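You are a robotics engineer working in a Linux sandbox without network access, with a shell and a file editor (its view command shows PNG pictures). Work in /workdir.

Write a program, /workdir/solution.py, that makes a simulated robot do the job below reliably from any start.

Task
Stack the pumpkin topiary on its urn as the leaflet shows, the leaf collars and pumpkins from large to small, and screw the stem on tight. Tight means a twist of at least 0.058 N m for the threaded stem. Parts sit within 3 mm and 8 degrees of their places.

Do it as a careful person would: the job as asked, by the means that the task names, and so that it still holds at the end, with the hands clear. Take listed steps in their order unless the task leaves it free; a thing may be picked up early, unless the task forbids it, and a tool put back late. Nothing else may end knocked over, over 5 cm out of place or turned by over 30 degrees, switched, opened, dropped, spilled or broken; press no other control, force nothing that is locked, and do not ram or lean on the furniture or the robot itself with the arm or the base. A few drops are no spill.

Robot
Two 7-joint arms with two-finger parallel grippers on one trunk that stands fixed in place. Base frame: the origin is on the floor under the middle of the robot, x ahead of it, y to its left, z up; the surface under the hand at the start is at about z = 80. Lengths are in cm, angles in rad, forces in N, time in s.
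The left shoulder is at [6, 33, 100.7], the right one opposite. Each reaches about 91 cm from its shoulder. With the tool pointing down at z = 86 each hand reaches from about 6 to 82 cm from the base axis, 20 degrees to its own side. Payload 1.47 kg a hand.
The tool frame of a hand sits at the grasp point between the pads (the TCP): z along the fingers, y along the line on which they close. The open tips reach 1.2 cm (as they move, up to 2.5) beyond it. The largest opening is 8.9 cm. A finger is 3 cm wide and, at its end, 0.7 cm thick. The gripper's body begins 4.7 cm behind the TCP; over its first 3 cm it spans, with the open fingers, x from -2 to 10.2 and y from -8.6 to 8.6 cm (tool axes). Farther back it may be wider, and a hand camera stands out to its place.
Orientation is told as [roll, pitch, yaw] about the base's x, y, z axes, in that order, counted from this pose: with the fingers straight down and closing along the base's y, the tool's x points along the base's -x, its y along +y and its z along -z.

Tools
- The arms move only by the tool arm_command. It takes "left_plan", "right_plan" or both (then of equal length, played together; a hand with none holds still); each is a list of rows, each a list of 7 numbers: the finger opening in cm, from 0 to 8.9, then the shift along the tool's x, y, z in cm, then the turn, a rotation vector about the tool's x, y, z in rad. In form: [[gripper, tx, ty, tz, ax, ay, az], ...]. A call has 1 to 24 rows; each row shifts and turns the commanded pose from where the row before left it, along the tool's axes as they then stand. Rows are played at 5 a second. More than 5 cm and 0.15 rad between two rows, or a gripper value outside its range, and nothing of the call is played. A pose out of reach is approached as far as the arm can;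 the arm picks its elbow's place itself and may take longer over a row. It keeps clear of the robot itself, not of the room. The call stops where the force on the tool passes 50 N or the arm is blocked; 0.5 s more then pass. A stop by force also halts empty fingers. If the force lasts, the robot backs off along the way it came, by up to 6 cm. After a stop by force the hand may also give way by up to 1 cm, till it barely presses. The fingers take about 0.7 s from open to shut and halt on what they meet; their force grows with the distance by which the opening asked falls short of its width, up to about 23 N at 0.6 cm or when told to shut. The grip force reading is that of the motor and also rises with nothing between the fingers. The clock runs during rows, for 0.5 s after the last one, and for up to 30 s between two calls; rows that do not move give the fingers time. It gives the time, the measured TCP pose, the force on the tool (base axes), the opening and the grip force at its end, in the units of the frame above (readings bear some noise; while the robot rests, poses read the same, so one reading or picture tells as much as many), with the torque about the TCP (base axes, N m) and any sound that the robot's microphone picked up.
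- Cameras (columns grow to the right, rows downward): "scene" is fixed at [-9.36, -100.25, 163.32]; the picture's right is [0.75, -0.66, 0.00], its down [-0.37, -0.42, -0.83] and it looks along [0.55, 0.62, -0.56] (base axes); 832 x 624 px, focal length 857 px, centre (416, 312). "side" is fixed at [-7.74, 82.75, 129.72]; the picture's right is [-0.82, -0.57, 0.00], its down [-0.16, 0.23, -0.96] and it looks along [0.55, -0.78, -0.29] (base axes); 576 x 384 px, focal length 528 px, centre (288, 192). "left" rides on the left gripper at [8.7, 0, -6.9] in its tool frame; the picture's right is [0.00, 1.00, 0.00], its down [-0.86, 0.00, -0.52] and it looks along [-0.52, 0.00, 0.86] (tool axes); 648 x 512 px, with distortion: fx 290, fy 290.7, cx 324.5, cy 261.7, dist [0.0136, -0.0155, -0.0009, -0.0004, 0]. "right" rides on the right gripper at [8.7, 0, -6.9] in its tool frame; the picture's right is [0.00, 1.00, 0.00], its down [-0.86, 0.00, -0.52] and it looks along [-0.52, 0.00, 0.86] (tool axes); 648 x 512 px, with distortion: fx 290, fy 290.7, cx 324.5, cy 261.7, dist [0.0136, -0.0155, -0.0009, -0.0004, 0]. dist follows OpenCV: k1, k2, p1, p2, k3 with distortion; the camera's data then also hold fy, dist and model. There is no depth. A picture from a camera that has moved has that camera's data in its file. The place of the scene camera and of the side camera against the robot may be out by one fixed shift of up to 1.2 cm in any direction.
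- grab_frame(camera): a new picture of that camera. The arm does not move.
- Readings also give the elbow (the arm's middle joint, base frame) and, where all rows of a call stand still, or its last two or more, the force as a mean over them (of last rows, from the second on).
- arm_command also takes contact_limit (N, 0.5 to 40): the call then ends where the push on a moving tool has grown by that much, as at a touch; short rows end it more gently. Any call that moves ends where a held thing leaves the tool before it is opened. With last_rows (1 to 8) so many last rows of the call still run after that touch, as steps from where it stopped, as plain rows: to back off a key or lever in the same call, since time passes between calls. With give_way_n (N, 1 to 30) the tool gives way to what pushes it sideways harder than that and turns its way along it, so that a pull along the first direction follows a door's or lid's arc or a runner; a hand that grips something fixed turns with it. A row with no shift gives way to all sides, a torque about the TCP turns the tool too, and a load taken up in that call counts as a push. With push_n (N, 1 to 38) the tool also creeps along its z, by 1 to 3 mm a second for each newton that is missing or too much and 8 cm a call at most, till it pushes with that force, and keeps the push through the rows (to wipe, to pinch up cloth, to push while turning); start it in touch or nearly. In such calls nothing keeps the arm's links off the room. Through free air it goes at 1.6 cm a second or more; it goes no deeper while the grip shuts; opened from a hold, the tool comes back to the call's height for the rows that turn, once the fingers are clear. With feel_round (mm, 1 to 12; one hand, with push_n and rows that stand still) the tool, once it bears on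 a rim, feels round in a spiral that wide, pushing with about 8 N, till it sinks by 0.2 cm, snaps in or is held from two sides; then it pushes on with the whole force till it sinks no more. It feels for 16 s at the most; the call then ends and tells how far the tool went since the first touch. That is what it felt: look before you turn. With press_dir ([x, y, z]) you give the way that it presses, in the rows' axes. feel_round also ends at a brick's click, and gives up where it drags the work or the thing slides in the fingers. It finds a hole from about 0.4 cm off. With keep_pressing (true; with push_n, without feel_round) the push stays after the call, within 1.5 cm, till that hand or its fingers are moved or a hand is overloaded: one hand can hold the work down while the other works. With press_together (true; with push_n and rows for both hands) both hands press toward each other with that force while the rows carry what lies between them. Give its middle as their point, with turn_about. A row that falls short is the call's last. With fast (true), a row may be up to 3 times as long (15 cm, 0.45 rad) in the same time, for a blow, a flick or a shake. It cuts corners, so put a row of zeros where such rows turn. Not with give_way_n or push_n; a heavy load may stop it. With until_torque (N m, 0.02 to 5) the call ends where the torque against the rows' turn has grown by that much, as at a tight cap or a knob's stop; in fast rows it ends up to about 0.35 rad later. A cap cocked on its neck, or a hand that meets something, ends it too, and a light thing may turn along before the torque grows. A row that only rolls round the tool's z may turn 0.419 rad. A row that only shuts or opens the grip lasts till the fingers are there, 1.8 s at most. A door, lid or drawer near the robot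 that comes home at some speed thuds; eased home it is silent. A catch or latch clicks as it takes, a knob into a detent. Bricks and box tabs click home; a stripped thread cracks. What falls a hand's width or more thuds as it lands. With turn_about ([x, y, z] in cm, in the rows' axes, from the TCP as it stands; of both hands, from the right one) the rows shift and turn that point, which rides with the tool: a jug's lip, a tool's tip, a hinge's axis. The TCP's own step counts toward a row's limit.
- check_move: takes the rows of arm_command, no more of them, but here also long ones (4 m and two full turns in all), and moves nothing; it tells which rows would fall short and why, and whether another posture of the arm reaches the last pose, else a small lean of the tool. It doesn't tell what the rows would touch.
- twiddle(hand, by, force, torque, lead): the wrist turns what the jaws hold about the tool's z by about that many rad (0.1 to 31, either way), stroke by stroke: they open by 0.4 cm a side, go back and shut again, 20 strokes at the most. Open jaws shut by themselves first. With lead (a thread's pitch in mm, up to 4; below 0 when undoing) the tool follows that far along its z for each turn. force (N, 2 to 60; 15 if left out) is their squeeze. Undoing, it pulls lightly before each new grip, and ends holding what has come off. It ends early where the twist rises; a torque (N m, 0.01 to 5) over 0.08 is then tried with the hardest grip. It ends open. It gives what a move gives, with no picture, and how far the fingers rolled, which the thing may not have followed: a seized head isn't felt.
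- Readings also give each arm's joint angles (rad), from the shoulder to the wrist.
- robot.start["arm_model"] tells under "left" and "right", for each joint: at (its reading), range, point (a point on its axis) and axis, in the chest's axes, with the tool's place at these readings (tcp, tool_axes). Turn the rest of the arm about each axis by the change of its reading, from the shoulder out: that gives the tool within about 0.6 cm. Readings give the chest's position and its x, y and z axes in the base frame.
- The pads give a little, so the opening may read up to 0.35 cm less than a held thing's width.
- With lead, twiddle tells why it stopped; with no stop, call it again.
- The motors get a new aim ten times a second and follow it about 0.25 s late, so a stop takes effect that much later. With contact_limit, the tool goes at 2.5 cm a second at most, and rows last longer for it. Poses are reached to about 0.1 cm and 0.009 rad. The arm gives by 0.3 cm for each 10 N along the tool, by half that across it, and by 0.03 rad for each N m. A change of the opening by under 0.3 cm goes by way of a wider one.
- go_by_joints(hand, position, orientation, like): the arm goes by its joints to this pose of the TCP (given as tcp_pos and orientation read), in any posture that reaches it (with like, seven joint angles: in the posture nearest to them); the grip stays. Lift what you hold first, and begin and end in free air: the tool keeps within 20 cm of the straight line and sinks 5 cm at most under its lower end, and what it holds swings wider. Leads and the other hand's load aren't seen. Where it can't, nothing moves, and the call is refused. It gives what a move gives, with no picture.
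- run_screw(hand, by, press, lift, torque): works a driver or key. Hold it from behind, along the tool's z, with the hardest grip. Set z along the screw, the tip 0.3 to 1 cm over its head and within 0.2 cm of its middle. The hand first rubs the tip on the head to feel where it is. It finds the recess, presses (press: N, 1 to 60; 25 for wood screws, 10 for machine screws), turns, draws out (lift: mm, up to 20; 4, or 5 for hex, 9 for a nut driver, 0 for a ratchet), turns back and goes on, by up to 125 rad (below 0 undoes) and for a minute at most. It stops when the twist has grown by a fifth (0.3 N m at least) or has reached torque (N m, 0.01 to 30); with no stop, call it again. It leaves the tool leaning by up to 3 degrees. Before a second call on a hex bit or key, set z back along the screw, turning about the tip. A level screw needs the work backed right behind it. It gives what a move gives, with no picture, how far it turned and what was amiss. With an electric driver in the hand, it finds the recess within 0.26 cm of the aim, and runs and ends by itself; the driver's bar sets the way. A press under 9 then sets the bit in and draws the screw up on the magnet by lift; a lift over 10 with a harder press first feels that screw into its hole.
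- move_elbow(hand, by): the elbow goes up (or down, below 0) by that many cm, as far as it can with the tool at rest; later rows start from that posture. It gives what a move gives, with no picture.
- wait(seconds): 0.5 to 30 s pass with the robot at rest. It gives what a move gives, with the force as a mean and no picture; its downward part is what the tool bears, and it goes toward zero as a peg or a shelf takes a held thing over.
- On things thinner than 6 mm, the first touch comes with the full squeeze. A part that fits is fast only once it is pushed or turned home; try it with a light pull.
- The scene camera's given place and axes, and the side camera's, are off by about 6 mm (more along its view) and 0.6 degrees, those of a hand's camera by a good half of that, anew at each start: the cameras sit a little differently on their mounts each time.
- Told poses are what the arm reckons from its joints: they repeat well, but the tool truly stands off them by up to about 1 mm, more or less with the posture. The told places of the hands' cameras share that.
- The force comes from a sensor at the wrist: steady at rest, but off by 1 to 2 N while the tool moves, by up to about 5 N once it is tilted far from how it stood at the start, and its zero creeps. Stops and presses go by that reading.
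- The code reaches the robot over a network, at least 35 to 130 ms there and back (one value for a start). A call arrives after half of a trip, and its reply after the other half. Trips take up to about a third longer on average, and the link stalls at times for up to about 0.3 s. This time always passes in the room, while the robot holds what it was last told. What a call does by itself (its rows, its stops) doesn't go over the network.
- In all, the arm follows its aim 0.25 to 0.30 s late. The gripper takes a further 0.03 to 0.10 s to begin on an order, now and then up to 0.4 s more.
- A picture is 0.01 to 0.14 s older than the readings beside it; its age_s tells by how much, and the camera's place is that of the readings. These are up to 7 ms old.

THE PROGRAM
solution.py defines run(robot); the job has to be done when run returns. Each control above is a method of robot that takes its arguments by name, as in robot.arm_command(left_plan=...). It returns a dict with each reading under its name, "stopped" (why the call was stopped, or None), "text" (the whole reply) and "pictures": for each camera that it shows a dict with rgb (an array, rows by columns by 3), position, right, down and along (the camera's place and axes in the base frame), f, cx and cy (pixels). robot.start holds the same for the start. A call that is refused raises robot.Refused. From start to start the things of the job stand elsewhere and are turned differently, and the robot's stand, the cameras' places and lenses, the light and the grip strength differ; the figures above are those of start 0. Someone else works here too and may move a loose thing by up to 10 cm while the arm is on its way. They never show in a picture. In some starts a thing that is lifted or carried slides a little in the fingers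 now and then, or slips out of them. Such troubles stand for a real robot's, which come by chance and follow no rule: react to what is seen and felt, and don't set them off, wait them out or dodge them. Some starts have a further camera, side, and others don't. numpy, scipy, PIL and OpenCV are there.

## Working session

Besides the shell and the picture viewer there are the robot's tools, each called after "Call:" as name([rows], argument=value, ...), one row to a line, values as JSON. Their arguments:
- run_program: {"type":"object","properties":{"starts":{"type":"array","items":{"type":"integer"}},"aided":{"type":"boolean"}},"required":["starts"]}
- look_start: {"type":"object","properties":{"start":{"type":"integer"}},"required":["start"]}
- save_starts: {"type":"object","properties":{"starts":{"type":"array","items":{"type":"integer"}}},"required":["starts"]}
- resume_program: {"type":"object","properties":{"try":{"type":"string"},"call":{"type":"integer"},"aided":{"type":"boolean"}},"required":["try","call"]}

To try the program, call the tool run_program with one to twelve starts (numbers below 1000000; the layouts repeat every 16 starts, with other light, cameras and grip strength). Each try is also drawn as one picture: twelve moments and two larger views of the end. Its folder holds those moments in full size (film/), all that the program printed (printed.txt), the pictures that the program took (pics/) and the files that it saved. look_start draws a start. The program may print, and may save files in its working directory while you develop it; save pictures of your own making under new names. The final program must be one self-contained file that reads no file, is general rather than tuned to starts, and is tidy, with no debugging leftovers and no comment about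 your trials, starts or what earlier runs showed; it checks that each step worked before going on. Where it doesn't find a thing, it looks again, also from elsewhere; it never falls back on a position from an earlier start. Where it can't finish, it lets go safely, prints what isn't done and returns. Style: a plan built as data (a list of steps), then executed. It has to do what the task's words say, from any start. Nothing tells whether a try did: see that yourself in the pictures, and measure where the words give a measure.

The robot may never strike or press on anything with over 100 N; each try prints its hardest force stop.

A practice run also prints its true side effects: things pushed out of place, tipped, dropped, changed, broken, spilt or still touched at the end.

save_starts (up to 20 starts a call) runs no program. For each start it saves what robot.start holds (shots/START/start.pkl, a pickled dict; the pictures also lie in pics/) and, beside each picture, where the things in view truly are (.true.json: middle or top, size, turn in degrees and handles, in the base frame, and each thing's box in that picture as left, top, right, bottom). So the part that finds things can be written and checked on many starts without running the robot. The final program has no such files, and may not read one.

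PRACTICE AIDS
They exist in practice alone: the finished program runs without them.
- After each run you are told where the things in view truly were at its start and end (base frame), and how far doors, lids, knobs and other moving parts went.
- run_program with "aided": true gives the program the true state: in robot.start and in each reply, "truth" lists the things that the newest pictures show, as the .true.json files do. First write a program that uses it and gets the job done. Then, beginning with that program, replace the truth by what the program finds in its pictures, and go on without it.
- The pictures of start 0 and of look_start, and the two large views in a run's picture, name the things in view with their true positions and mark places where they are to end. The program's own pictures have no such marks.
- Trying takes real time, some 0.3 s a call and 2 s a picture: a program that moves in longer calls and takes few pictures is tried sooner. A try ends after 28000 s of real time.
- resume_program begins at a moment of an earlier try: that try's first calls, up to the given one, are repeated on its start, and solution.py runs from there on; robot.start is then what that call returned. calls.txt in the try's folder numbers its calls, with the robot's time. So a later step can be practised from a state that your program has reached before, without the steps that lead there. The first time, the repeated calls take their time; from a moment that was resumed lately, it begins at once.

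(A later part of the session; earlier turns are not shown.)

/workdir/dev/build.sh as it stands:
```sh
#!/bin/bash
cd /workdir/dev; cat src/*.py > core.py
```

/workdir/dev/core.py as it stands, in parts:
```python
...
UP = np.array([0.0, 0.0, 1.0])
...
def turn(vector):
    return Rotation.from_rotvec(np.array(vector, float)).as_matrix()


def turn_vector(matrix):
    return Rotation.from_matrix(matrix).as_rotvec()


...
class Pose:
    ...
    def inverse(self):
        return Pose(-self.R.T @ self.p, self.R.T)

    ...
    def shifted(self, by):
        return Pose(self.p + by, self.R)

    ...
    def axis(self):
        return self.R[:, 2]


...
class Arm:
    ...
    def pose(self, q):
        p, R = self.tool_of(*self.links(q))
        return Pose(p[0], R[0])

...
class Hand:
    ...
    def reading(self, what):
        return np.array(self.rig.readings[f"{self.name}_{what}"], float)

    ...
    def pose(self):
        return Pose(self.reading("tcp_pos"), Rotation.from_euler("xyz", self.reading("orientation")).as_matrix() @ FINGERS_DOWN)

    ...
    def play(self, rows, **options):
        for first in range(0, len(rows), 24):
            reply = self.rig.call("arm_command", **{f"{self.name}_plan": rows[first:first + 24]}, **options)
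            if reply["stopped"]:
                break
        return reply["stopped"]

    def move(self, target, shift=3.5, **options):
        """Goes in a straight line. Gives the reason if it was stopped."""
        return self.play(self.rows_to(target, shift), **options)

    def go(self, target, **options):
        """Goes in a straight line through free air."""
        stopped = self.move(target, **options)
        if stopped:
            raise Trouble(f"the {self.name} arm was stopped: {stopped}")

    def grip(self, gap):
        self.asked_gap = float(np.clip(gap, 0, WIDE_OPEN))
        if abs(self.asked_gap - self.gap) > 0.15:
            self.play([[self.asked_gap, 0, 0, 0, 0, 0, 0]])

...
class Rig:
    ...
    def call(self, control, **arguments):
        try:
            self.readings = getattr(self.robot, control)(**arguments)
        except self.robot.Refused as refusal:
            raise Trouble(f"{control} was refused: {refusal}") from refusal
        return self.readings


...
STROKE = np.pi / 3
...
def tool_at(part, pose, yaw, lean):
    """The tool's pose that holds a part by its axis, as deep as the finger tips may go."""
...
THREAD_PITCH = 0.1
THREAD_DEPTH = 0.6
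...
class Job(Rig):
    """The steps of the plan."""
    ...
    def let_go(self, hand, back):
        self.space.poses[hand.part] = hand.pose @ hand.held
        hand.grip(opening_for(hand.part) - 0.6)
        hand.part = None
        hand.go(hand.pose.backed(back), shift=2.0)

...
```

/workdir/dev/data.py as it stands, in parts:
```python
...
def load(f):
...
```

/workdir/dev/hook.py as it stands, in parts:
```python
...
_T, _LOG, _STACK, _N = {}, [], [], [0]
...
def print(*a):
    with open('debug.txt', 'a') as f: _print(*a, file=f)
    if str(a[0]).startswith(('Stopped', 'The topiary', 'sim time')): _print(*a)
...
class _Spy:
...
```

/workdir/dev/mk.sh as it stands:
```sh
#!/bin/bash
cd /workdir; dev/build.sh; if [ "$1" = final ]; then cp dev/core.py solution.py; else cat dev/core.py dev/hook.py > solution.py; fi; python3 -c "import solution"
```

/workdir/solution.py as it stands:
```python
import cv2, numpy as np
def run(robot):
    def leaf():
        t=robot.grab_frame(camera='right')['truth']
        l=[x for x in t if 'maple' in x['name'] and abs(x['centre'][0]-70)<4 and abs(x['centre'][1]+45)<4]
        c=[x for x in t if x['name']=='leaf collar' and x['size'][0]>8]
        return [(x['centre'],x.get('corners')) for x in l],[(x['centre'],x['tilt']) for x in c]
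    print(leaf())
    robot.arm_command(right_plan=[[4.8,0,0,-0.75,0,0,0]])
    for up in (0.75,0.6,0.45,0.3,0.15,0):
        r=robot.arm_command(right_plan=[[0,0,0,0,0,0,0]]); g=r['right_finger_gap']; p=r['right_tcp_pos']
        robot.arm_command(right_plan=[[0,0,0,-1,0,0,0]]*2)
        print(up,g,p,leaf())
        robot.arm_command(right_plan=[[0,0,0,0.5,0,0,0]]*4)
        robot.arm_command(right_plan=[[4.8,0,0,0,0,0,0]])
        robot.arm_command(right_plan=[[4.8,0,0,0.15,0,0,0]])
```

Call:
resume_program(try="runs/018_start44", call=75, aided=true)

```text
start 44: the program ran to its end; ended at 150 s after 38 calls; force stops 0; side effects: tp collar brown is still touched; picture: runs/020_start44/film.png
truly, at the start (base frame, cm): topiary urn middle [67.5, 1.9, 91.5], turned 79.0 degrees; leaf collar middle [71.2, -40.2, 81.3], turned -81.0 degrees; large topiary pumpkin middle [54.3, 27.8, 83.1], turned -178.0 degrees; leaf collar middle [49.1, -20.6, 81.1], turned -9.0 degrees; middle-sized topiary pumpkin middle [49.8, -2.1, 81.9], turned -38.0 degrees; leaf collar middle [51.6, -39.9, 81.4], turned -55.0 degrees; small topiary pumpkin middle [60.2, 14.3, 82.5], turned -157.0 degrees; threaded stem middle [58.1, -7.1, 81.7], turned 145.0 degrees; topiary pumpkin board middle [61.1, 22.6, 80.4], turned -96.0 degrees; mini pumpkin middle [56.7, 43.0, 83.6], turned 118.0 degrees; mini pumpkin middle [63.0, 44.5, 83.6], turned -5.0 degrees; wooden crate middle [60.0, 51.0, 85.5], turned 0.0 degrees; tall foam gourd middle [62.0, 51.7, 87.5], turned -76.0 degrees
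truly, at the end (base frame, cm): topiary urn middle [67.5, 1.9, 91.5], turned 79.0 degrees; leaf collar middle [71.3, -40.1, 81.2], turned -85.0 degrees; large topiary pumpkin middle [54.3, 27.8, 83.1], turned -178.0 degrees; leaf collar middle [49.1, -20.6, 81.1], turned -9.0 degrees; middle-sized topiary pumpkin middle [49.8, -2.1, 81.9], turned -38.0 degrees; leaf collar middle [51.7, -40.0, 81.4], turned -55.0 degrees; small topiary pumpkin middle [60.2, 14.3, 82.5], turned -157.0 degrees; threaded stem middle [58.1, -7.1, 81.7], turned 145.0 degrees; fabric maple leaf middle [70.2, -45.3, 80.0], its own corners [[72.0, -49.3, 80.0], [72.3, -41.4, 80.0], [67.8, -40.9, 80.0], [67.5, -49.4, 80.0]], 100% lying open; fabric maple leaf middle [81.7, -48.5, 80.0], its own corners [[83.8, -52.4, 80.0], [83.5, -44.5, 80.0], [79.0, -44.4, 80.0], [79.3, -52.9, 80.0]], 100% lying open; topiary collar board middle [62.6, -26.7, 80.4], turned -89.0 degrees; fabric maple leaf middle [56.5, -46.3, 80.0], its own corners [[60.6, -44.9, 80.0], [52.8, -43.9, 80.0], [51.9, -48.3, 80.0], [60.4, -49.4, 80.0]], 100% lying open; fabric maple leaf middle [63.2, -55.1, 80.0], its own corners [[63.4, -59.5, 80.0], [66.6, -52.2, 80.0], [62.6, -50.1, 80.0], [59.2, -58.0, 80.0]], 100% lying open; fabric maple leaf middle [74.7, -58.7, 80.0], its own corners [[75.2, -63.1, 80.0], [77.9, -55.7, 80.0], [73.8, -53.8, 80.0], [70.8, -61.8, 80.0]], 100% lying open; large pine cone middle [92.5, -43.4, 83.1], turned 0.0 degrees; large pine cone middle [97.0, -50.6, 83.3], turned 70.0 degrees
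truly, parts that move: lantern door turns from 0 (shut) to 120 (open) degrees: 0 at the start, 0 to 0 on the way, 0 at the end; middle bench drawer slides from 0 (shut) to 360 (open) mm: 0 at the start, 0 to 0 on the way, 0 at the end
([([70.1, -45.3, 80.0], [[67.8, -40.9, 80.0], [67.4, -49.5, 80.0], [71.9, -49.3, 80.0], [72.3, -41.4, 80.0]])], [([71.3, -40.2, 81.3], 8)])
0.75 2.6 [71.33, -40.47, 84.06] ([([70.1, -45.5, 81.1], [[71.6, -41.9, 80.0], [67.5, -41.5, 81.9], [67.5, -49.4, 80.0], [71.9, -49.3, 80.0]])], [([71.3, -40.5, 83.2], 10)])
0.6 2.6 [71.39, -40.54, 83.87] ([([70.3, -45.5, 81.3], [[72.2, -41.9, 80.9], [67.9, -41.3, 82.1], [67.6, -49.3, 80.0], [72.1, -49.2, 80.0]])], [([71.3, -40.5, 83.2], 10)])
0.45 2.6 [71.33, -40.5, 83.75] ([([70.3, -45.5, 81.4], [[72.3, -42.0, 81.1], [67.9, -41.2, 81.7], [67.6, -49.3, 80.0], [72.1, -49.1, 80.0]])], [([71.2, -40.4, 83.2], 10)])
0.3 2.6 [71.35, -40.44, 83.61] ([([70.3, -45.5, 81.3], [[72.1, -41.9, 80.7], [67.9, -41.3, 82.1], [67.6, -49.3, 80.0], [72.1, -49.2, 80.0]])], [([71.3, -40.5, 83.2], 10)])
0.15 2.6 [71.37, -40.47, 83.46] ([([70.2, -45.3, 80.0], [[67.8, -41.0, 80.0], [67.5, -49.5, 80.0], [72.0, -49.3, 80.0], [72.3, -41.5, 80.0]])], [([71.3, -40.4, 83.2], 9)])
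0 2.6 [71.37, -40.42, 83.47] ([([70.2, -45.3, 80.0], [[67.8, -41.0, 80.0], [67.5, -49.5, 80.0], [72.0, -49.3, 80.0], [72.3, -41.5, 80.0]])], [([71.3, -40.3, 83.1], 10)])
```

```bash
cd /workdir
cat > dev/exp.py <<'E'

def _tr(hand):
    hand.rig.robot.grab_frame(camera='scene'); u, s = _T['urn'], _T['stem']
    return f"urn {u['centre'][:2]} y{u['turn']:.0f} t{u['tilt']} stem {s['centre']} y{s['turn']:.0f} rel {(u['turn']-s['turn'])%360:.0f}"
def screw_exp(self, hand):
    start = hand.pose; down = start.R.T @ -UP; axis = (start @ hand.held).p
    def swing(angle, **options):
        count = math.ceil(angle / 0.11)
        return hand.play([[hand.asked_gap, 0, 0, 0, *(down * angle / count).tolist()]] * count, turn_about=hand.held.p.tolist(), **options)
    def wrench():
        f = hand.reading('force'); return np.array([*f, 100 * (hand.reading('wrist_torque') + np.cross(hand.pose.p - axis, f) / 100)[2]])
    print('axis', axis, _tr(hand))
    for k in range(42):
        a = wrench(); hand.grip(0); b = wrench()
        st = swing(STROKE, until_torque=0.1); c = wrench(); g = hand.gap; z = hand.pose.p[2]; an = -np.degrees(turn_vector(hand.pose.R @ start.R.T)[2])
        hand.grip(2.8); d = wrench()
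        print(k, 'close', b - a, 'open', c - d, f'gap {g} z {z:.2f} an {an:.0f}', 'STOP' if st else '', _tr(hand) if k % 4 == 0 or k > 32 else '')
        hand.go(start.shifted(-min(THREAD_PITCH * (k + 1) / 6, THREAD_DEPTH) * UP))
    self.let_go(hand, 4)
PLAN = [(t, *[screw_exp if x is Job.screw_on else x for x in a]) for t, *a in PLAN]
E
cat > dev/ex.sh <<'E'
#!/bin/bash
# usage: ex.sh run part [expfile]
cd /workdir; dev/mk.sh; cat ${3:-dev/exp.py} >> solution.py; echo "\"/workdir/runs/$1/state_$2.pkl\"" > dev/resume.json; grep "== $2 begins" runs/$1/debug.txt
E
chmod +x dev/ex.sh; dev/ex.sh 018_start44 stem; python3 - <<'E'
import pickle
L=pickle.load(open('/workdir/runs/018_start44/log.pkl','rb')); print(L[-1]['T']['stem'], L[-1]['T']['urn'])
E
```

```text
== stem begins after call 392
{'name': 'threaded stem', 'centre': [66.6, -0.2, 103.9], 'size': [2.1, 2.1, 3.4], 'yaw': 102.0, 'tilt': 0, 'foot_top_z': [102.2, 105.6]} {'name': 'topiary urn', 'centre': [66.6, -0.2, 91.5], 'size': [9.8, 9.8, 23.1], 'yaw': 28.0, 'tilt': 0, 'foot_top_z': [80.0, 103.1]}
```

```bash
cd /workdir; sed -i "s/\['turn'\]/['yaw']/g" dev/exp.py; dev/ex.sh 018_start44 stem
```

```text
== stem begins after call 392
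```

Call:
resume_program(try="runs/018_start44", call=392, aided=true)

```text
start 44: the program ran to its end; ended at 1025 s after 229 calls; force stops 0; side effects: leaf pink was pushed out of place; picture: runs/021_start44/film.png
truly, at the start (base frame, cm): topiary urn middle [67.5, 1.9, 91.5], turned 79.0 degrees; leaf collar middle [71.2, -40.2, 81.3], turned -81.0 degrees; large topiary pumpkin middle [54.3, 27.8, 83.1], turned -178.0 degrees; leaf collar middle [49.1, -20.6, 81.1], turned -9.0 degrees; middle-sized topiary pumpkin middle [49.8, -2.1, 81.9], turned -38.0 degrees; leaf collar middle [51.6, -39.9, 81.4], turned -55.0 degrees; small topiary pumpkin middle [60.2, 14.3, 82.5], turned -157.0 degrees; threaded stem middle [58.1, -7.1, 81.7], turned 145.0 degrees; topiary pumpkin board middle [61.1, 22.6, 80.4], turned -96.0 degrees; mini pumpkin middle [56.7, 43.0, 83.6], turned 118.0 degrees; mini pumpkin middle [63.0, 44.5, 83.6], turned -5.0 degrees; wooden crate middle [60.0, 51.0, 85.5], turned 0.0 degrees; tall foam gourd middle [62.0, 51.7, 87.5], turned -76.0 degrees
truly, at the end (base frame, cm): topiary urn middle [67.5, 2.5, 91.5], turned 87.0 degrees; leaf collar middle [67.5, 2.6, 86.8], turned -40.0 degrees; large topiary pumpkin middle [67.5, 2.6, 89.8], turned -168.0 degrees; leaf collar middle [67.5, 2.6, 92.8], turned -78.0 degrees; middle-sized topiary pumpkin middle [67.5, 2.6, 95.5], turned -60.0 degrees; leaf collar middle [67.5, 2.5, 98.2], turned -27.0 degrees; small topiary pumpkin middle [67.5, 2.6, 100.6], turned -150.0 degrees; threaded stem middle [67.5, 2.5, 103.9], turned 161.0 degrees; mini pumpkin middle [56.7, 43.0, 83.6], turned 118.0 degrees; wooden crate middle [60.0, 51.0, 85.5], turned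 0.0 degrees; tall foam gourd middle [62.0, 51.7, 87.5], turned -76.0 degrees
truly, parts that move: middle bench drawer slides from 0 (shut) to 360 (open) mm: 0 at the start, 0 to 0 on the way, 0 at the end; lantern door turns from 0 (shut) to 120 (open) degrees: 0 at the start, 0 to 0 on the way, 0 at the end; left bench drawer slides from 0 (shut) to 360 (open) mm: 0 at the start, 0 to 0 on the way, 0 at the end
sim time 1025.4 calls 621 pics 9 cpu 7
```

```bash
cd /workdir; cut -c1-190 $(ls -d runs/* | tail -1)/debug.txt | grep -v "screw_on\|shows\|fit_on"
```

```text
== stem begins after call 392
  #400 measured stem [58.07 -6.99 81.77] tilt 1 fit 0.93 | err [-0.03  0.11  0.07] tilt 0
  threading_grasp right lean 0.5 cost 2.2+3.5 to [ 67.39  -1.11 109.59] 1.4s
    #407 HELD stem true-thought [ 0.   -0.11 -0.06] in tool [ 0.12 -0.03  0.  ] tilt 0 gap 1.56; urn true-thought [ 0.11 -0.1 ]
    #414 HELD stem true-thought [ 0.01 -0.1  -0.07] in tool [ 0.12 -0.01  0.02] tilt 0 gap 1.56; urn true-thought [ 0.11 -0.1 ]
    #417 thread arm_command  stop=stopped in row 6 (right hand): LIMIT was asked; the commande z=106.41 F=[1.1 0.1 0.1] Tz=0.0 gap=1.56 []
    #418 thread arm_command FEEL stop=None z=106.44 F=[-3.   0.   2.4] Tz=0.03 gap=1.56 ['the right tool went since the first touch: [0.51, 0.11, 0.04]']
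axis [ 67.48   1.96 104.58] urn [67.5, 1.9] y81 t0 stem [67.5, 1.9, 104.5] y165 rel 276
0 close [ 0.   -0.8  -1.5   0.03] open [-0.6  -0.7  -2.    1.29] gap 1.56 z 106.35 an 60  urn [67.5, 1.9] y81 t0 stem [67.5, 1.9, 104.5] y105 rel 336
1 close [-1.4  -0.4   0.4  -0.29] open [ 1.2  -0.7   0.    1.16] gap 1.56 z 106.25 an 60  
2 close [-0.3   0.1   0.    0.73] open [ 0.5 -1.2  0.1 -1.8] gap 1.56 z 106.24 an 60  
3 close [-1.4 -0.1  0.3 -0.4] open [-1.   -0.8   0.    0.16] gap 1.56 z 106.23 an 60  
4 close [-0.9   0.    0.2  -0.81] open [ 0.1  -0.6  -0.2  -1.49] gap 1.56 z 106.23 an 60  urn [67.5, 1.9] y81 t0 stem [67.5, 1.9, 104.4] y-135 rel 216
5 close [-0.5  -0.2   0.2  -0.49] open [ 0.8  -1.1  -0.1   0.33] gap 1.56 z 106.22 an 60  
6 close [ 0.8   0.1   0.2  -1.23] open [-0.2 -1.2  0.1  2.9] gap 1.56 z 106.19 an 60  
7 close [0.1  0.1  0.3  1.09] open [ 0.2  -1.    0.1   0.94] gap 1.56 z 106.21 an 60  
8 close [1.7  0.3  0.2  2.52] open [ 1.1 -0.3  0.1 -0.3] gap 1.56 z 106.17 an 60  urn [67.5, 1.9] y81 t0 stem [67.5, 1.9, 104.3] y-15 rel 96
9 close [-0.1   0.    0.4  -2.09] open [ 0.8  -0.9   0.3  -1.88] gap 1.56 z 106.16 an 60  
10 close [0.2 0.1 0.  2.2] open [-1.9  -0.5   0.   -2.63] gap 1.56 z 106.18 an 60  
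11 close [-0.1  -0.6   0.4   1.91] open [ 0.6 -1.9 -0.1  0.8] gap 1.56 z 106.18 an 60  
12 close [ 1.4   0.5   0.2  -0.77] open [ 0.8  -0.4   0.   -0.38] gap 1.56 z 106.16 an 60  urn [67.5, 1.9] y81 t0 stem [67.5, 1.9, 104.3] y106 rel 335
13 close [ 0.4   1.2   0.   -1.66] open [ 0.2  -0.7  -0.2  -0.34] gap 1.56 z 106.05 an 60  
14 close [ 1.4   0.5   0.3  -1.71] open [ 0.3  -1.7   0.    0.51] gap 1.56 z 106.00 an 60  
15 close [-0.6  -0.3   0.3  -0.58] open [-1.6  -1.1   0.1   1.06] gap 1.56 z 106.03 an 60  
16 close [ 0.9   0.4   0.3  -1.16] open [ 1.2  -1.1  -0.1   1.49] gap 1.56 z 106.08 an 60  urn [67.5, 1.9] y81 t0 stem [67.5, 1.9, 104.2] y-135 rel 216
17 close [ 0.5 -0.4 -0.3  2.5] open [ 0.7  -0.8  -0.3  -0.97] gap 1.56 z 105.99 an 60  
18 close [-0.8  -0.5  -0.2   0.31] open [ 1.   -1.5  -0.3   0.61] gap 1.56 z 105.99 an 60  
19 close [1.9 0.8 0.7 0.7] open [ 1.5  -0.2   0.    0.96] gap 1.56 z 106.05 an 60  
20 close [1.2  0.3  0.7  1.19] open [ 0.5  -0.5   0.1   0.68] gap 1.56 z 106.01 an 60  urn [67.5, 1.8] y81 t0 stem [67.5, 1.8, 104.1] y-14 rel 95
21 close [ 0.5   0.8   0.8  -0.56] open [ 0.3  -0.9   0.   -1.12] gap 1.56 z 105.98 an 60  
22 close [ 0.5  -0.4  -0.2   2.53] open [-1.1  -0.9   0.    1.22] gap 1.56 z 105.83 an 60  
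23 close [ 1.1   0.3   0.   -0.01] open [ 1.6 -0.4  0.   0.1] gap 1.56 z 105.94 an 60  
24 close [-2.2  -0.6   0.4  -2.19] open [-1.8  -1.4  -0.2   0.26] gap 1.56 z 105.99 an 60  urn [67.5, 1.8] y81 t0 stem [67.5, 1.8, 104.1] y106 rel 335
25 close [1.  0.5 0.3 0.9] open [ 1.2  -0.5   0.2   3.05] gap 1.56 z 105.87 an 60  
26 close [ 0.4   0.8  -0.1   2.38] open [ 0.3 -0.8 -0.7 -0.2] gap 1.56 z 105.82 an 60  
27 close [0.7  0.3  0.5  0.64] open [ 1.1  -1.1   0.2  -0.56] gap 1.56 z 105.96 an 60  
28 close [0.3  0.6  0.8  1.26] open [ 0.3  -1.3   0.    1.18] gap 1.56 z 105.87 an 60  urn [67.5, 1.8] y81 t0 stem [67.5, 1.8, 104.0] y-134 rel 215
29 close [-1.8  -0.8  -0.3   0.31] open [-0.1  -0.4  -2.    1.26] gap 1.56 z 105.73 an 60  
30 close [1.3  0.4  0.5  2.19] open [ 1.3  -0.9  -1.9   1.29] gap 1.56 z 105.85 an 60  
31 close [1.9  0.8  0.5  0.68] open [ 1.3  -1.    0.3  -0.55] gap 1.56 z 105.92 an 60  
32 close [-1.9  -0.5  -0.1  -0.87] open [-1.8  -0.1   0.   -1.88] gap 1.56 z 105.83 an 60  urn [67.5, 1.8] y81 t0 stem [67.5, 1.8, 103.9] y-13 rel 94
33 close [0.5  0.3  0.4  0.46] open [ 0.4  -1.6  -0.6   0.46] gap 1.56 z 105.74 an 60  urn [67.5, 1.8] y81 t0 stem [67.5, 1.8, 103.9] y-73 rel 154
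34 close [1.1  0.1  0.   0.95] open [ 1.7   0.3  -0.1   0.62] gap 1.56 z 105.74 an 60  urn [67.5, 1.8] y80 t0 stem [67.5, 1.8, 103.9] y-133 rel 213
35 close [ 1.8  -0.4   0.1  -0.26] open [ 1.   -1.7   0.1   1.94] gap 1.56 z 105.70 an 60  urn [67.5, 1.8] y80 t0 stem [67.5, 1.8, 103.9] y167 rel 273
36 close [0.  0.  0.3 1. ] open [ 0.5  1.6  0.6 -3.8] gap 1.56 z 105.77 an 7 STOP urn [67.5, 1.9] y82 t0 stem [67.5, 1.9, 103.9] y160 rel 282
37 close [0.4  0.3  1.7  1.37] open [ 1.3   1.1   1.3  -6.08] gap 1.56 z 105.91 an 5 STOP urn [67.5, 2.0] y83 t0 stem [67.5, 2.0, 103.9] y159 rel 284
38 close [0.7  0.2  0.1  0.66] open [ 1.2  1.8  0.8 -1.2] gap 1.56 z 105.76 an 2 STOP urn [67.5, 2.1] y85 t0 stem [67.5, 2.1, 103.9] y161 rel 284
39 close [0.8  0.   0.2  1.76] open [ 0.4   1.4   0.4  -4.99] gap 1.56 z 105.79 an 5 STOP urn [67.5, 2.2] y88 t0 stem [67.5, 2.2, 103.9] y160 rel 288
40 close [-0.8  -0.3   0.    0.23] open [-1.5   0.8   0.8  -5.44] gap 1.56 z 105.81 an 8 STOP urn [67.5, 2.4] y86 t0 stem [67.5, 2.4, 103.9] y157 rel 289
41 close [-0.8  -0.1  -0.1  -0.75] open [ 1.1  1.   0.2 -3.2] gap 1.56 z 105.78 an 2 STOP urn [67.5, 2.5] y87 t0 stem [67.5, 2.5, 103.9] y161 rel 286
  #618 measured urn [67.42  2.63 86.  ] tilt 0 fit 0.57 | err [-0.08  0.13 -5.5 ] tilt 0
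sim time 1025.4 calls 621 pics 9 cpu 7
```

```bash
cd /workdir; grep -n "screw_on\|torque grew" runs/021_start44/debug.txt | head -3 | cut -c1-150; sed -n '574,586p' runs/021_start44/calls.txt; cat > dev/exp2.py <<'E'

def run(robot):
    import json; spy = _Spy(robot); d = _pk.load(open(json.load(open('/workdir/dev/resume.json')), 'rb'))
    spy.start = dict(spy.start, **d['start']); job = Job(spy); hand = job.hands['right']; hand.asked_gap = 2.8
    job.call('wait', seconds=0.5)
    start = hand.pose; down = start.R.T @ -UP
    held = tool_at(STEM, Pose(np.zeros(3), np.eye(3)), 0, 0.5).inverse(); axis = (start @ held).p
    def tr():
        spy.grab_frame(camera='scene'); u, s = _T['urn'], _T['stem']
        return f"urn {u['centre'][:2]} y{u['yaw']:.0f} t{u['tilt']} rel {(u['yaw']-s['yaw'])%360:.0f}"
    def swing(angle, **options):
        count = math.ceil(abs(angle) / 0.06)
        return hand.play([[hand.asked_gap, 0, 0, 0, *(down * angle / count).tolist()]] * count, turn_about=held.p.tolist(), **options)
    def wrench():
        f = hand.reading('force'); return np.array([*f, 100 * (hand.reading('wrist_torque') + np.cross(hand.pose.p - axis, f) / 100)[2]])
    def mean(n=4):
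        w = []
        for _ in range(n): job.call('wait', seconds=0.5); w.append(wrench())
        return np.mean(w, 0)
    for s in (0.5, 2):
        w = []
        for _ in range(8): job.call('wait', seconds=s); w.append(wrench())
        print('noise', s, np.std(w, 0))
    zero = mean(); hand.grip(0); print('shut', mean() - zero, tr())
    PRESS = json.load(open('/workdir/dev/par.json'))
    if PRESS: hand.move(hand.pose.shifted(-PRESS * UP)); print('pressed', mean() - zero, tr())
    for k in range(9):
        swing(0.115); print(k, mean() - zero, f'z {hand.pose.p[2]:.2f} gap {hand.gap}', tr())
    hand.grip(2.8); print('open', mean() - zero, tr())
E
echo 0 > dev/par.json; dev/ex.sh 018_start44 stem dev/exp2.py
```

```text
47:    #578 fit_on stem arm_command  stop=stopped in row 3 (right hand): the torque grew by the amount z=105.77 F=[0.8 1.6 0.8] Tz=-0.02 gap=1.56 []
49:    #583 fit_on stem arm_command  stop=stopped in row 3 (right hand): the torque grew by the amount z=105.91 F=[1.5 1.1 1.5] Tz=-0.04 gap=1.56 []
51:    #588 fit_on stem arm_command  stop=stopped in row 2 (right hand): the torque grew by the amount z=105.76 F=[1.5 1.8 1.1] Tz=0.01 gap=1.56 []
574 970.0 s arm_command
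575 970.1 s grab_frame
576 972.4 s arm_command
577 973.4 s arm_command
578 974.5 s arm_command
579 975.5 s arm_command
580 975.5 s grab_frame
581 977.1 s arm_command
582 978.8 s arm_command
583 979.9 s arm_command
584 980.8 s arm_command
585 980.9 s grab_frame
586 981.7 s arm_command
== stem begins after call 392
```

Call:
resume_program(try="runs/021_start44", call=576, aided=true)

```text
start 44: the program ran to its end; ended at 1065 s after 87 calls; force stops 0; side effects: leaf pink was pushed out of place; picture: runs/022_start44/film.png
truly, at the start (base frame, cm): topiary urn middle [67.5, 1.9, 91.5], turned 79.0 degrees; leaf collar middle [71.2, -40.2, 81.3], turned -81.0 degrees; large topiary pumpkin middle [54.3, 27.8, 83.1], turned -178.0 degrees; leaf collar middle [49.1, -20.6, 81.1], turned -9.0 degrees; middle-sized topiary pumpkin middle [49.8, -2.1, 81.9], turned -38.0 degrees; leaf collar middle [51.6, -39.9, 81.4], turned -55.0 degrees; small topiary pumpkin middle [60.2, 14.3, 82.5], turned -157.0 degrees; threaded stem middle [58.1, -7.1, 81.7], turned 145.0 degrees; topiary pumpkin board middle [61.1, 22.6, 80.4], turned -96.0 degrees; mini pumpkin middle [56.7, 43.0, 83.6], turned 118.0 degrees; mini pumpkin middle [63.0, 44.5, 83.6], turned -5.0 degrees; wooden crate middle [60.0, 51.0, 85.5], turned 0.0 degrees; tall foam gourd middle [62.0, 51.7, 87.5], turned -76.0 degrees
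truly, at the end (base frame, cm): topiary urn middle [67.7, 2.3, 91.5], turned 35.0 degrees; leaf collar middle [67.8, 2.3, 86.8], turned -93.0 degrees; large topiary pumpkin middle [67.8, 2.3, 89.8], turned 139.0 degrees; leaf collar middle [67.8, 2.3, 92.8], turned -131.0 degrees; middle-sized topiary pumpkin middle [67.8, 2.4, 95.5], turned -114.0 degrees; leaf collar middle [67.7, 2.3, 98.2], turned -81.0 degrees; small topiary pumpkin middle [67.7, 2.3, 100.6], turned 155.0 degrees; threaded stem middle [67.7, 2.3, 103.9], turned 108.0 degrees; topiary leaflet middle [88.3, 2.1, 93.3], turned -91.0 degrees; topiary pumpkin board middle [61.1, 22.6, 80.4], turned -96.0 degrees; topiary collar board middle [62.6, -26.7, 80.4], turned -89.0 degrees; lantern door middle [101.1, 11.8, 92.6], turned to 0.0 degrees (shut 0.0, open 120.0); fabric maple leaf middle [62.5, -28.5, 80.9], its own corners [[63.0, -32.9, 80.9], [65.8, -25.6, 80.9], [61.7, -23.6, 80.9], [58.7, -31.6, 80.9]], 100% lying open; mini pumpkin middle [56.7, 43.0, 83.6], turned 118.0 degrees; wooden crate middle [60.0, 51.0, 85.5], turned 0.0 degrees; tall foam gourd middle [62.0, 51.7, 87.5], turned -76.0 degrees
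truly, parts that move: middle bench drawer slides from 0 (shut) to 360 (open) mm: 0 at the start, 0 to 0 on the way, 0 at the end; lantern door turns from 0 (shut) to 120 (open) degrees: 0 at the start, 0 to 0 on the way, 0 at the end
```

```bash
cd /workdir; cut -c1-190 $(ls -d runs/* | tail -1)/debug.txt | grep -v "   #"
```

```text
noise 0.5 [0.05 0.07 0.04 0.05]
noise 2 [0.05 0.07 0.07 0.53]
shut [-0.8  -0.75  0.1   1.27] urn [67.5, 1.8] y80 t0 rel 273
0 [-1.38  0.52  0.2   2.19] z 105.74 gap 1.56 urn [67.5, 1.9] y80 t0 rel 280
1 [ 0.85 -1.48  0.08  2.64] z 105.76 gap 1.56 urn [67.5, 1.8] y78 t0 rel 285
2 [-1.13  2.2   0.12  0.41] z 105.76 gap 1.56 urn [67.4, 2.0] y71 t0 rel 284
3 [2.4 0.7 0.4 1.5] z 105.76 gap 1.56 urn [67.7, 1.9] y65 t1 rel 285
4 [ 0.95 -2.25  0.62  0.58] z 105.79 gap 1.56 urn [67.6, 1.6] y59 t1 rel 285
5 [-1.93 -1.15  0.35  3.21] z 105.77 gap 1.56 urn [67.3, 1.7] y53 t1 rel 286
6 [-2.35  0.97  0.27  3.59] z 105.78 gap 1.56 urn [67.2, 1.9] y48 t1 rel 287
7 [-1.15  2.7   0.23  1.4 ] z 105.75 gap 1.56 urn [67.3, 2.2] y42 t1 rel 287
8 [ 0.7   2.9   0.27 -0.98] z 105.78 gap 1.56 urn [67.7, 2.1] y35 t1 rel 287
open [0.33 0.12 0.27 1.57] urn [67.7, 2.3] y35 t0 rel 287
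```

```bash
cd /workdir; python3 - <<'E'
s=open('dev/exp2.py').read()
s=s[:s.index("    for s in (0.5, 2):")].replace('/ 0.06)','/ 0.11)')
s+='''    def done(): return -turn_vector(hand.pose.R @ start.R.T)[2]
    for lim in (0.1, 0.1, 0.12, 0.12, 0.14, 0.14, 0.17, 0.17):
        hand.grip(0); a = done()
        st = swing(STROKE + 0.25 - a, until_torque=lim); b = done(); t1 = tr()
        if st: swing(0.12)
        hand.grip(2.8)
        print(lim, st and st[8:18], f'{np.degrees(a):.0f}->{np.degrees(b):.0f}', t1, '| after step', tr())
        if done() > STROKE - 0.1:
            hand.go((lambda R: Pose(axis - R @ held.p, R))(turn([0, 0, STROKE - done()]) @ start.R))
'''
open('dev/exp3.py','w').write(s)
E
dev/ex.sh 018_start44 stem dev/exp3.py
```

```text
== stem begins after call 392
```

Call:
resume_program(try="runs/021_start44", call=576, aided=true)

```text
start 44: the program ran to its end; ended at 1023 s after 51 calls; force stops 0; side effects: leaf pink was pushed out of place; picture: runs/023_start44/film.png
truly, at the start (base frame, cm): topiary urn middle [67.5, 1.9, 91.5], turned 79.0 degrees; leaf collar middle [71.2, -40.2, 81.3], turned -81.0 degrees; large topiary pumpkin middle [54.3, 27.8, 83.1], turned -178.0 degrees; leaf collar middle [49.1, -20.6, 81.1], turned -9.0 degrees; middle-sized topiary pumpkin middle [49.8, -2.1, 81.9], turned -38.0 degrees; leaf collar middle [51.6, -39.9, 81.4], turned -55.0 degrees; small topiary pumpkin middle [60.2, 14.3, 82.5], turned -157.0 degrees; threaded stem middle [58.1, -7.1, 81.7], turned 145.0 degrees; topiary pumpkin board middle [61.1, 22.6, 80.4], turned -96.0 degrees; mini pumpkin middle [56.7, 43.0, 83.6], turned 118.0 degrees; mini pumpkin middle [63.0, 44.5, 83.6], turned -5.0 degrees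; wooden crate middle [60.0, 51.0, 85.5], turned 0.0 degrees; tall foam gourd middle [62.0, 51.7, 87.5], turned -76.0 degrees
truly, at the end (base frame, cm): topiary urn middle [67.9, 2.5, 91.5], turned -117.0 degrees; leaf collar middle [67.8, 2.4, 86.8], turned 115.0 degrees; large topiary pumpkin middle [67.9, 2.4, 89.8], turned -12.0 degrees; leaf collar middle [67.9, 2.4, 92.8], turned 77.0 degrees; middle-sized topiary pumpkin middle [67.9, 2.4, 95.5], turned 94.0 degrees; leaf collar middle [67.9, 2.4, 98.2], turned 126.0 degrees; small topiary pumpkin middle [67.9, 2.4, 100.6], turned 2.0 degrees; threaded stem middle [67.9, 2.5, 103.9], turned -58.0 degrees; topiary leaflet middle [88.3, 2.1, 93.3], turned -91.0 degrees; topiary pumpkin board middle [61.1, 22.6, 80.4], turned -96.0 degrees; topiary collar board middle [62.6, -26.7, 80.4], turned -89.0 degrees; lantern door middle [101.1, 11.8, 92.6], turned to 0.0 degrees (shut 0.0, open 120.0); fabric maple leaf middle [62.5, -28.5, 80.9], its own corners [[63.0, -32.9, 80.9], [65.8, -25.6, 80.9], [61.7, -23.6, 80.9], [58.7, -31.6, 80.9]], 100% lying open; mini pumpkin middle [56.7, 43.0, 83.6], turned 118.0 degrees; wooden crate middle [60.0, 51.0, 85.5], turned 0.0 degrees; tall foam gourd middle [62.0, 51.7, 87.5], turned -76.0 degrees
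truly, parts that move: lantern door turns from 0 (shut) to 120 (open) degrees: 0 at the start, 0 to 0 on the way, 0 at the end
```

```bash
cd /workdir; cut -c1-190 $(ls -d runs/* | tail -1)/debug.txt | grep -v "   #"
```

```text
0.1 in row 2 ( -1->1 urn [67.5, 1.9] y82 t0 rel 277 | after step urn [67.7, 1.7] y78 t0 rel 280
0.1 in row 3 ( 8->21 urn [67.2, 1.7] y67 t0 rel 282 | after step urn [67.3, 2.0] y61 t0 rel 282
0.12 in row 6 ( 27->57 urn [67.5, 2.1] y46 t0 rel 295 | after step urn [67.5, 1.9] y42 t0 rel 297
0.12 in row 3 ( 3->7 urn [67.6, 2.1] y39 t0 rel 298 | after step urn [67.6, 1.9] y36 t0 rel 299
0.14 in row 2 ( 14->16 urn [67.5, 2.1] y39 t0 rel 299 | after step urn [67.9, 1.8] y32 t0 rel 299
0.14 in row 9 ( 23->68 urn [67.7, 1.5] y-9 t1 rel 300 | after step urn [68.0, 1.2] y-15 t0 rel 300
0.17 None 16->74 urn [67.2, 2.2] y-64 t1 rel 300 | after step urn [67.3, 2.4] y-64 t0 rel 300
0.17 None 14->74 urn [67.9, 2.3] y-117 t1 rel 301 | after step urn [67.9, 2.5] y-117 t0 rel 301
```

```bash
cd /workdir; for s in 35 37 39 42 46; do echo "-- $s"; grep -A400 "== stem" runs/018_start$s/debug.txt | grep "threading_grasp\|screw_on\|thread " | cut -c1-170 | sed 's/arm_command//; s/stopped in row//; s/(right hand)//; s/(left hand)//; s/the torque grew by the amount/TQ/' | (head -5; echo ...; tail -2); done; python3 - <<'E'
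s=open('dev/exp2.py').read()
s=s[:s.index("    for s in (0.5, 2):")].replace('/ 0.06)','/ 0.11)')
s+='''    def done(): return -turn_vector(hand.pose.R @ start.R.T)[2]
    def rel(): tr(); return (_T['urn']['yaw'] - _T['stem']['yaw']) % 360
    def at(a):
        tr(); c = np.array([*_T['stem']['centre'][:2], axis[2]]) + OFF; R = turn([0, 0, -a]) @ start.R
        hand.go(Pose(c - R @ held.p, R))
    OFF = np.array([0.05, 0.1, 0])
    def rows(steps, dz=0): return [[0, *(down * dz).tolist(), *(down * a).tolist()] for a in steps]
    ramp = [0.03, 0.06, 0.09] + [0.11] * 8
    V = dict(plain=lambda: hand.play(rows(ramp), turn_about=held.p.tolist(), until_torque=0.15),
             give=lambda: hand.play(rows(ramp, 0.002), turn_about=held.p.tolist(), until_torque=0.15, give_way_n=1),
             push5=lambda: hand.play(rows([0, 0] + ramp), turn_about=held.p.tolist(), until_torque=0.15, push_n=5, press_dir=down.tolist()),
             push10=lambda: hand.play(rows([0, 0] + ramp), turn_about=held.p.tolist(), until_torque=0.15, push_n=10, press_dir=down.tolist()),
             pos=lambda: hand.play(rows([0], 0.3) + rows(ramp), turn_about=held.p.tolist(), until_torque=0.15),
             fast=lambda: hand.play(rows([0.3, 0.3]), turn_about=held.p.tolist(), fast=True))
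    for name in json.load(open('/workdir/dev/par.json')):
        at(0); r0 = rel(); y0 = _T['urn']['yaw']; hand.grip(0); z0 = hand.pose.p[2]
        st = V[name](); b = done(); w = wrench(); dz = hand.pose.p[2] - z0; g = hand.gap
        hand.grip(2.8); r1 = rel()
        print(name, st and st[8:18], f'turned {np.degrees(b):.0f} rel {r0:.0f}->{r1:.0f} urn turned {(y0 - _T["urn"]["yaw"] + 180) % 360 - 180:.0f} dz {dz:.2f} gap {g}', w, tr())
        for k in range(5):
            if rel() < 275: break
            a = np.radians((start_yaw - _T['stem']['yaw']) % 60); a += np.pi / 3 * (a < 0.35)
            at(a); hand.grip(0)
            need = min(np.radians(rel() - 271), a + 0.1)
            hand.play(rows([0], 0.3) + rows([-need / 2] * 2), turn_about=held.p.tolist(), fast=True); hand.grip(2.8)
        a = np.radians((start_yaw - _T['stem']['yaw'] + 30) % 60 - 30); start = Pose(start.p, turn([0, 0, -a]) @ start.R) if abs(done_total + a) < 0.6 else start
'''
s=s.replace("    OFF =","    tr(); start_yaw = _T['stem']['yaw']; done_total = 0\n    OFF =")
s=s.replace("        a = np.radians((start_yaw - _T['stem']['yaw'] + 30) % 60 - 30); start = Pose(start.p, turn([0, 0, -a]) @ start.R) if abs(done_total + a) < 0.6 else start\n","")
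s=s.replace("at(0); r0","tr(); a0 = np.radians((start_yaw - _T['stem']['yaw'] + 30) % 60 - 30); at(a0); r0").replace("b = done();","b = done() - a0;")
open('dev/exp3.py','w').write(s)
E
echo '["plain","give","push5","push10","pos","fast","plain","give","push5","push10","pos","fast"]' > dev/par.json; dev/ex.sh 018_start44 stem dev/exp3.py
```

```text
-- 35
  threading_grasp right lean 0.5 cost 2.0+3.0 to [ 70.24 -16.69 109.59] 0.9s
    #330 thread   stop= 7 : LIMIT was asked; the commande z=106.28 F=[-1.1 -0.8 -0.3] Tz=0.07 gap=1.58 []
    #448 screw_on   stop= 3 : TQ z=104.83 F=[2.7 0.7 0.3] Tz=0.05 gap=2.05 []
    #449 screw_on   stop=None z=104.83 F=[-0.9 -0.1  8.2] Tz=0.14 gap=2.05 []
    #450 screw_on   stop=None z=104.83 F=[-2.3 -0.1  9.1] Tz=0.14 gap=2.05 []
...
-- 37
  threading_grasp right lean 0.0 cost 1.7+1.3 to [ 48.44 -12.69 110.3 ] 2.4s
    #400 thread   stop= 8 : LIMIT was asked; the commande z=106.47 F=[1.5 0.8 0.2] Tz=0.0 gap=1.57 []
    #542 screw_on   stop= 7 : TQ z=105.58 F=[0.3 0.5 0.7] Tz=-0.04 gap=1.57 []
    #543 screw_on   stop=None z=105.58 F=[-2.8 -1.8 11. ] Tz=0.07 gap=1.57 []
    #544 screw_on   stop=None z=105.58 F=[-2.8 -1.5  9.6] Tz=0.08 gap=1.57 []
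...
-- 39
  threading_grasp left lean 0.5 cost 2.2+3.4 to [ 63.94  -4.15 109.59] 1.0s
    #389 thread   stop= 8 : LIMIT was asked; the commanded z=106.01 F=[1.3 0.  0.1] Tz=0.05 gap=1.61 []
    #415 screw_on   stop= 3 : TQ  z=104.68 F=[-2.2  1.   0.7] Tz=0.04 gap=2.08 []
    #416 screw_on   stop=None z=104.65 F=[-2.2  2.6  7.7] Tz=0.1 gap=2.08 []
    #417 screw_on   stop=None z=104.68 F=[-2.4  3.  10. ] Tz=0.12 gap=2.08 []
...
-- 42
  threading_grasp None 0.0s
  threading_grasp right lean 0.0 cost 1.7+1.3 to [ 58.31 -16.78 110.3 ] 1.8s
    #388 thread   stop= 7 : LIMIT was asked; the commande z=106.44 F=[-2.8 -0.2  0.3] Tz=0.0 gap=1.55 []
    #534 screw_on   stop= 4 : TQ z=105.50 F=[-2.3 -0.2  4.2] Tz=0.02 gap=1.66 []
    #535 screw_on   stop=None z=105.53 F=[-4.4 -0.9  9.3] Tz=0.09 gap=1.58 []
...
-- 46
  threading_grasp right lean 0.3 cost 3.1+2.3 to [ 63.03  -9.56 110.43] 1.9s
    #416 thread   stop= 8 : LIMIT was asked; the commande z=106.52 F=[1.6 0.6 0.1] Tz=0.01 gap=1.6 []
    #566 screw_on   stop= 5 : TQ z=105.44 F=[-2.6 -0.6  0.8] Tz=-0.01 gap=1.6 []
    #567 screw_on   stop=None z=105.45 F=[-4.7 -1.   9.8] Tz=0.05 gap=1.6 []
    #568 screw_on   stop=None z=105.43 F=[-4.5  1.   9. ] Tz=0.06 gap=1.6 []
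...
== stem begins after call 392
```

Call:
resume_program(try="runs/021_start44", call=576, aided=true)

```text
start 44: the program ran to its end; ended at 1201 s after 309 calls; force stops 0; side effects: leaf pink was pushed out of place; picture: runs/024_start44/film.png
truly, at the start (base frame, cm): topiary urn middle [67.5, 1.9, 91.5], turned 79.0 degrees; leaf collar middle [71.2, -40.2, 81.3], turned -81.0 degrees; large topiary pumpkin middle [54.3, 27.8, 83.1], turned -178.0 degrees; leaf collar middle [49.1, -20.6, 81.1], turned -9.0 degrees; middle-sized topiary pumpkin middle [49.8, -2.1, 81.9], turned -38.0 degrees; leaf collar middle [51.6, -39.9, 81.4], turned -55.0 degrees; small topiary pumpkin middle [60.2, 14.3, 82.5], turned -157.0 degrees; threaded stem middle [58.1, -7.1, 81.7], turned 145.0 degrees; topiary pumpkin board middle [61.1, 22.6, 80.4], turned -96.0 degrees; mini pumpkin middle [56.7, 43.0, 83.6], turned 118.0 degrees; mini pumpkin middle [63.0, 44.5, 83.6], turned -5.0 degrees; wooden crate middle [60.0, 51.0, 85.5], turned 0.0 degrees; tall foam gourd middle [62.0, 51.7, 87.5], turned -76.0 degrees
truly, at the end (base frame, cm): topiary urn middle [72.7, 2.9, 91.5], turned 32.0 degrees; leaf collar middle [72.7, 2.9, 86.8], turned -96.0 degrees; large topiary pumpkin middle [72.7, 3.0, 89.8], turned 137.0 degrees; leaf collar middle [72.7, 3.0, 92.8], turned -134.0 degrees; middle-sized topiary pumpkin middle [72.7, 3.0, 95.5], turned -117.0 degrees; leaf collar middle [72.6, 2.9, 98.2], turned -85.0 degrees; small topiary pumpkin middle [72.6, 2.9, 100.6], turned 151.0 degrees; threaded stem middle [72.7, 2.9, 103.9], turned 109.0 degrees; topiary leaflet middle [88.3, 2.1, 93.3], turned -91.0 degrees; lantern door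 middle [101.1, 11.8, 92.6], turned to 0.0 degrees (shut 0.0, open 120.0); topiary pumpkin board middle [61.1, 22.6, 80.4], turned -96.0 degrees; topiary collar board middle [62.6, -26.7, 80.4], turned -89.0 degrees; lantern middle [108.6, 12.3, 97.8], turned 0.0 degrees; fabric maple leaf middle [62.5, -28.5, 80.9], its own corners [[63.0, -32.9, 80.9], [65.8, -25.6, 80.9], [61.7, -23.6, 80.9], [58.7, -31.6, 80.9]], 100% lying open; mini pumpkin middle [56.7, 43.0, 83.6], turned 118.0 degrees; wooden crate middle [60.0, 51.0, 85.5], turned 0.0 degrees
truly, parts that move: lantern door turns from 0 (shut) to 120 (open) degrees: 0 at the start, 0 to 0 on the way, 0 at the end
```

```bash
cd /workdir; cut -c1-190 $(ls -d runs/* | tail -1)/debug.txt | grep -v "   #"
```

```text
plain in row 7 ( turned 26 rel 273->294 urn turned 6 dz 0.01 gap 1.56 [-0.6  -0.6   0.3  -3.21] urn [67.5, 1.9] y74 t0 rel 294
give in row 7 ( turned 27 rel 271->294 urn turned 1 dz 0.00 gap 1.56 [-1.6  -0.4   1.3   0.97] urn [67.6, 2.0] y74 t0 rel 294
push5 in row 8 ( turned 24 rel 272->293 urn turned 2 dz -0.02 gap 1.56 [-1.8   0.2   1.7  -2.21] urn [67.8, 2.1] y73 t0 rel 293
push10 in row 8 ( turned 23 rel 272->289 urn turned 6 dz -0.03 gap 1.56 [-1.9  -0.7   1.    3.65] urn [68.1, 2.3] y72 t0 rel 289
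pos in row 6 ( turned 20 rel 273->293 urn turned 0 dz -0.05 gap 1.56 [-1.3  -0.3   2.6  -2.48] urn [68.1, 2.3] y72 t0 rel 293
fast None turned 34 rel 272->284 urn turned 21 dz -0.03 gap 1.56 [ 1.3 -2.1  0.3  5.1] urn [68.6, 1.9] y53 t0 rel 284
plain None turned 58 rel 273->291 urn turned 30 dz 0.20 gap 1.6 [ 2.7  -1.4   4.2  -0.86] urn [69.2, 1.4] y24 t0 rel 291
give None turned 68 rel 274->284 urn turned 29 dz 0.13 gap 1.56 [ 0.2   2.5   0.8  10.06] urn [69.7, 2.2] y1 t0 rel 284
push5 in row 9 ( turned 26 rel 272->291 urn turned 1 dz 0.02 gap 1.6 [-1.1 -0.2  1.5 -1.5] urn [69.7, 2.3] y0 t0 rel 291
push10 in row 7 ( turned 14 rel 273->286 urn turned 0 dz -0.03 gap 1.56 [-0.1   0.5   0.8   0.84] urn [69.8, 2.3] y0 t0 rel 286
pos None turned 60 rel 271->292 urn turned 7 dz -0.04 gap 1.56 [-2.    1.2   5.8  13.76] urn [70.1, 2.6] y-6 t0 rel 292
fast None turned 34 rel 290->290 urn turned 11 dz 0.13 gap 1.56 [-2.5   0.8   4.9  11.22] urn [71.1, 3.3] y4 t0 rel 290
```

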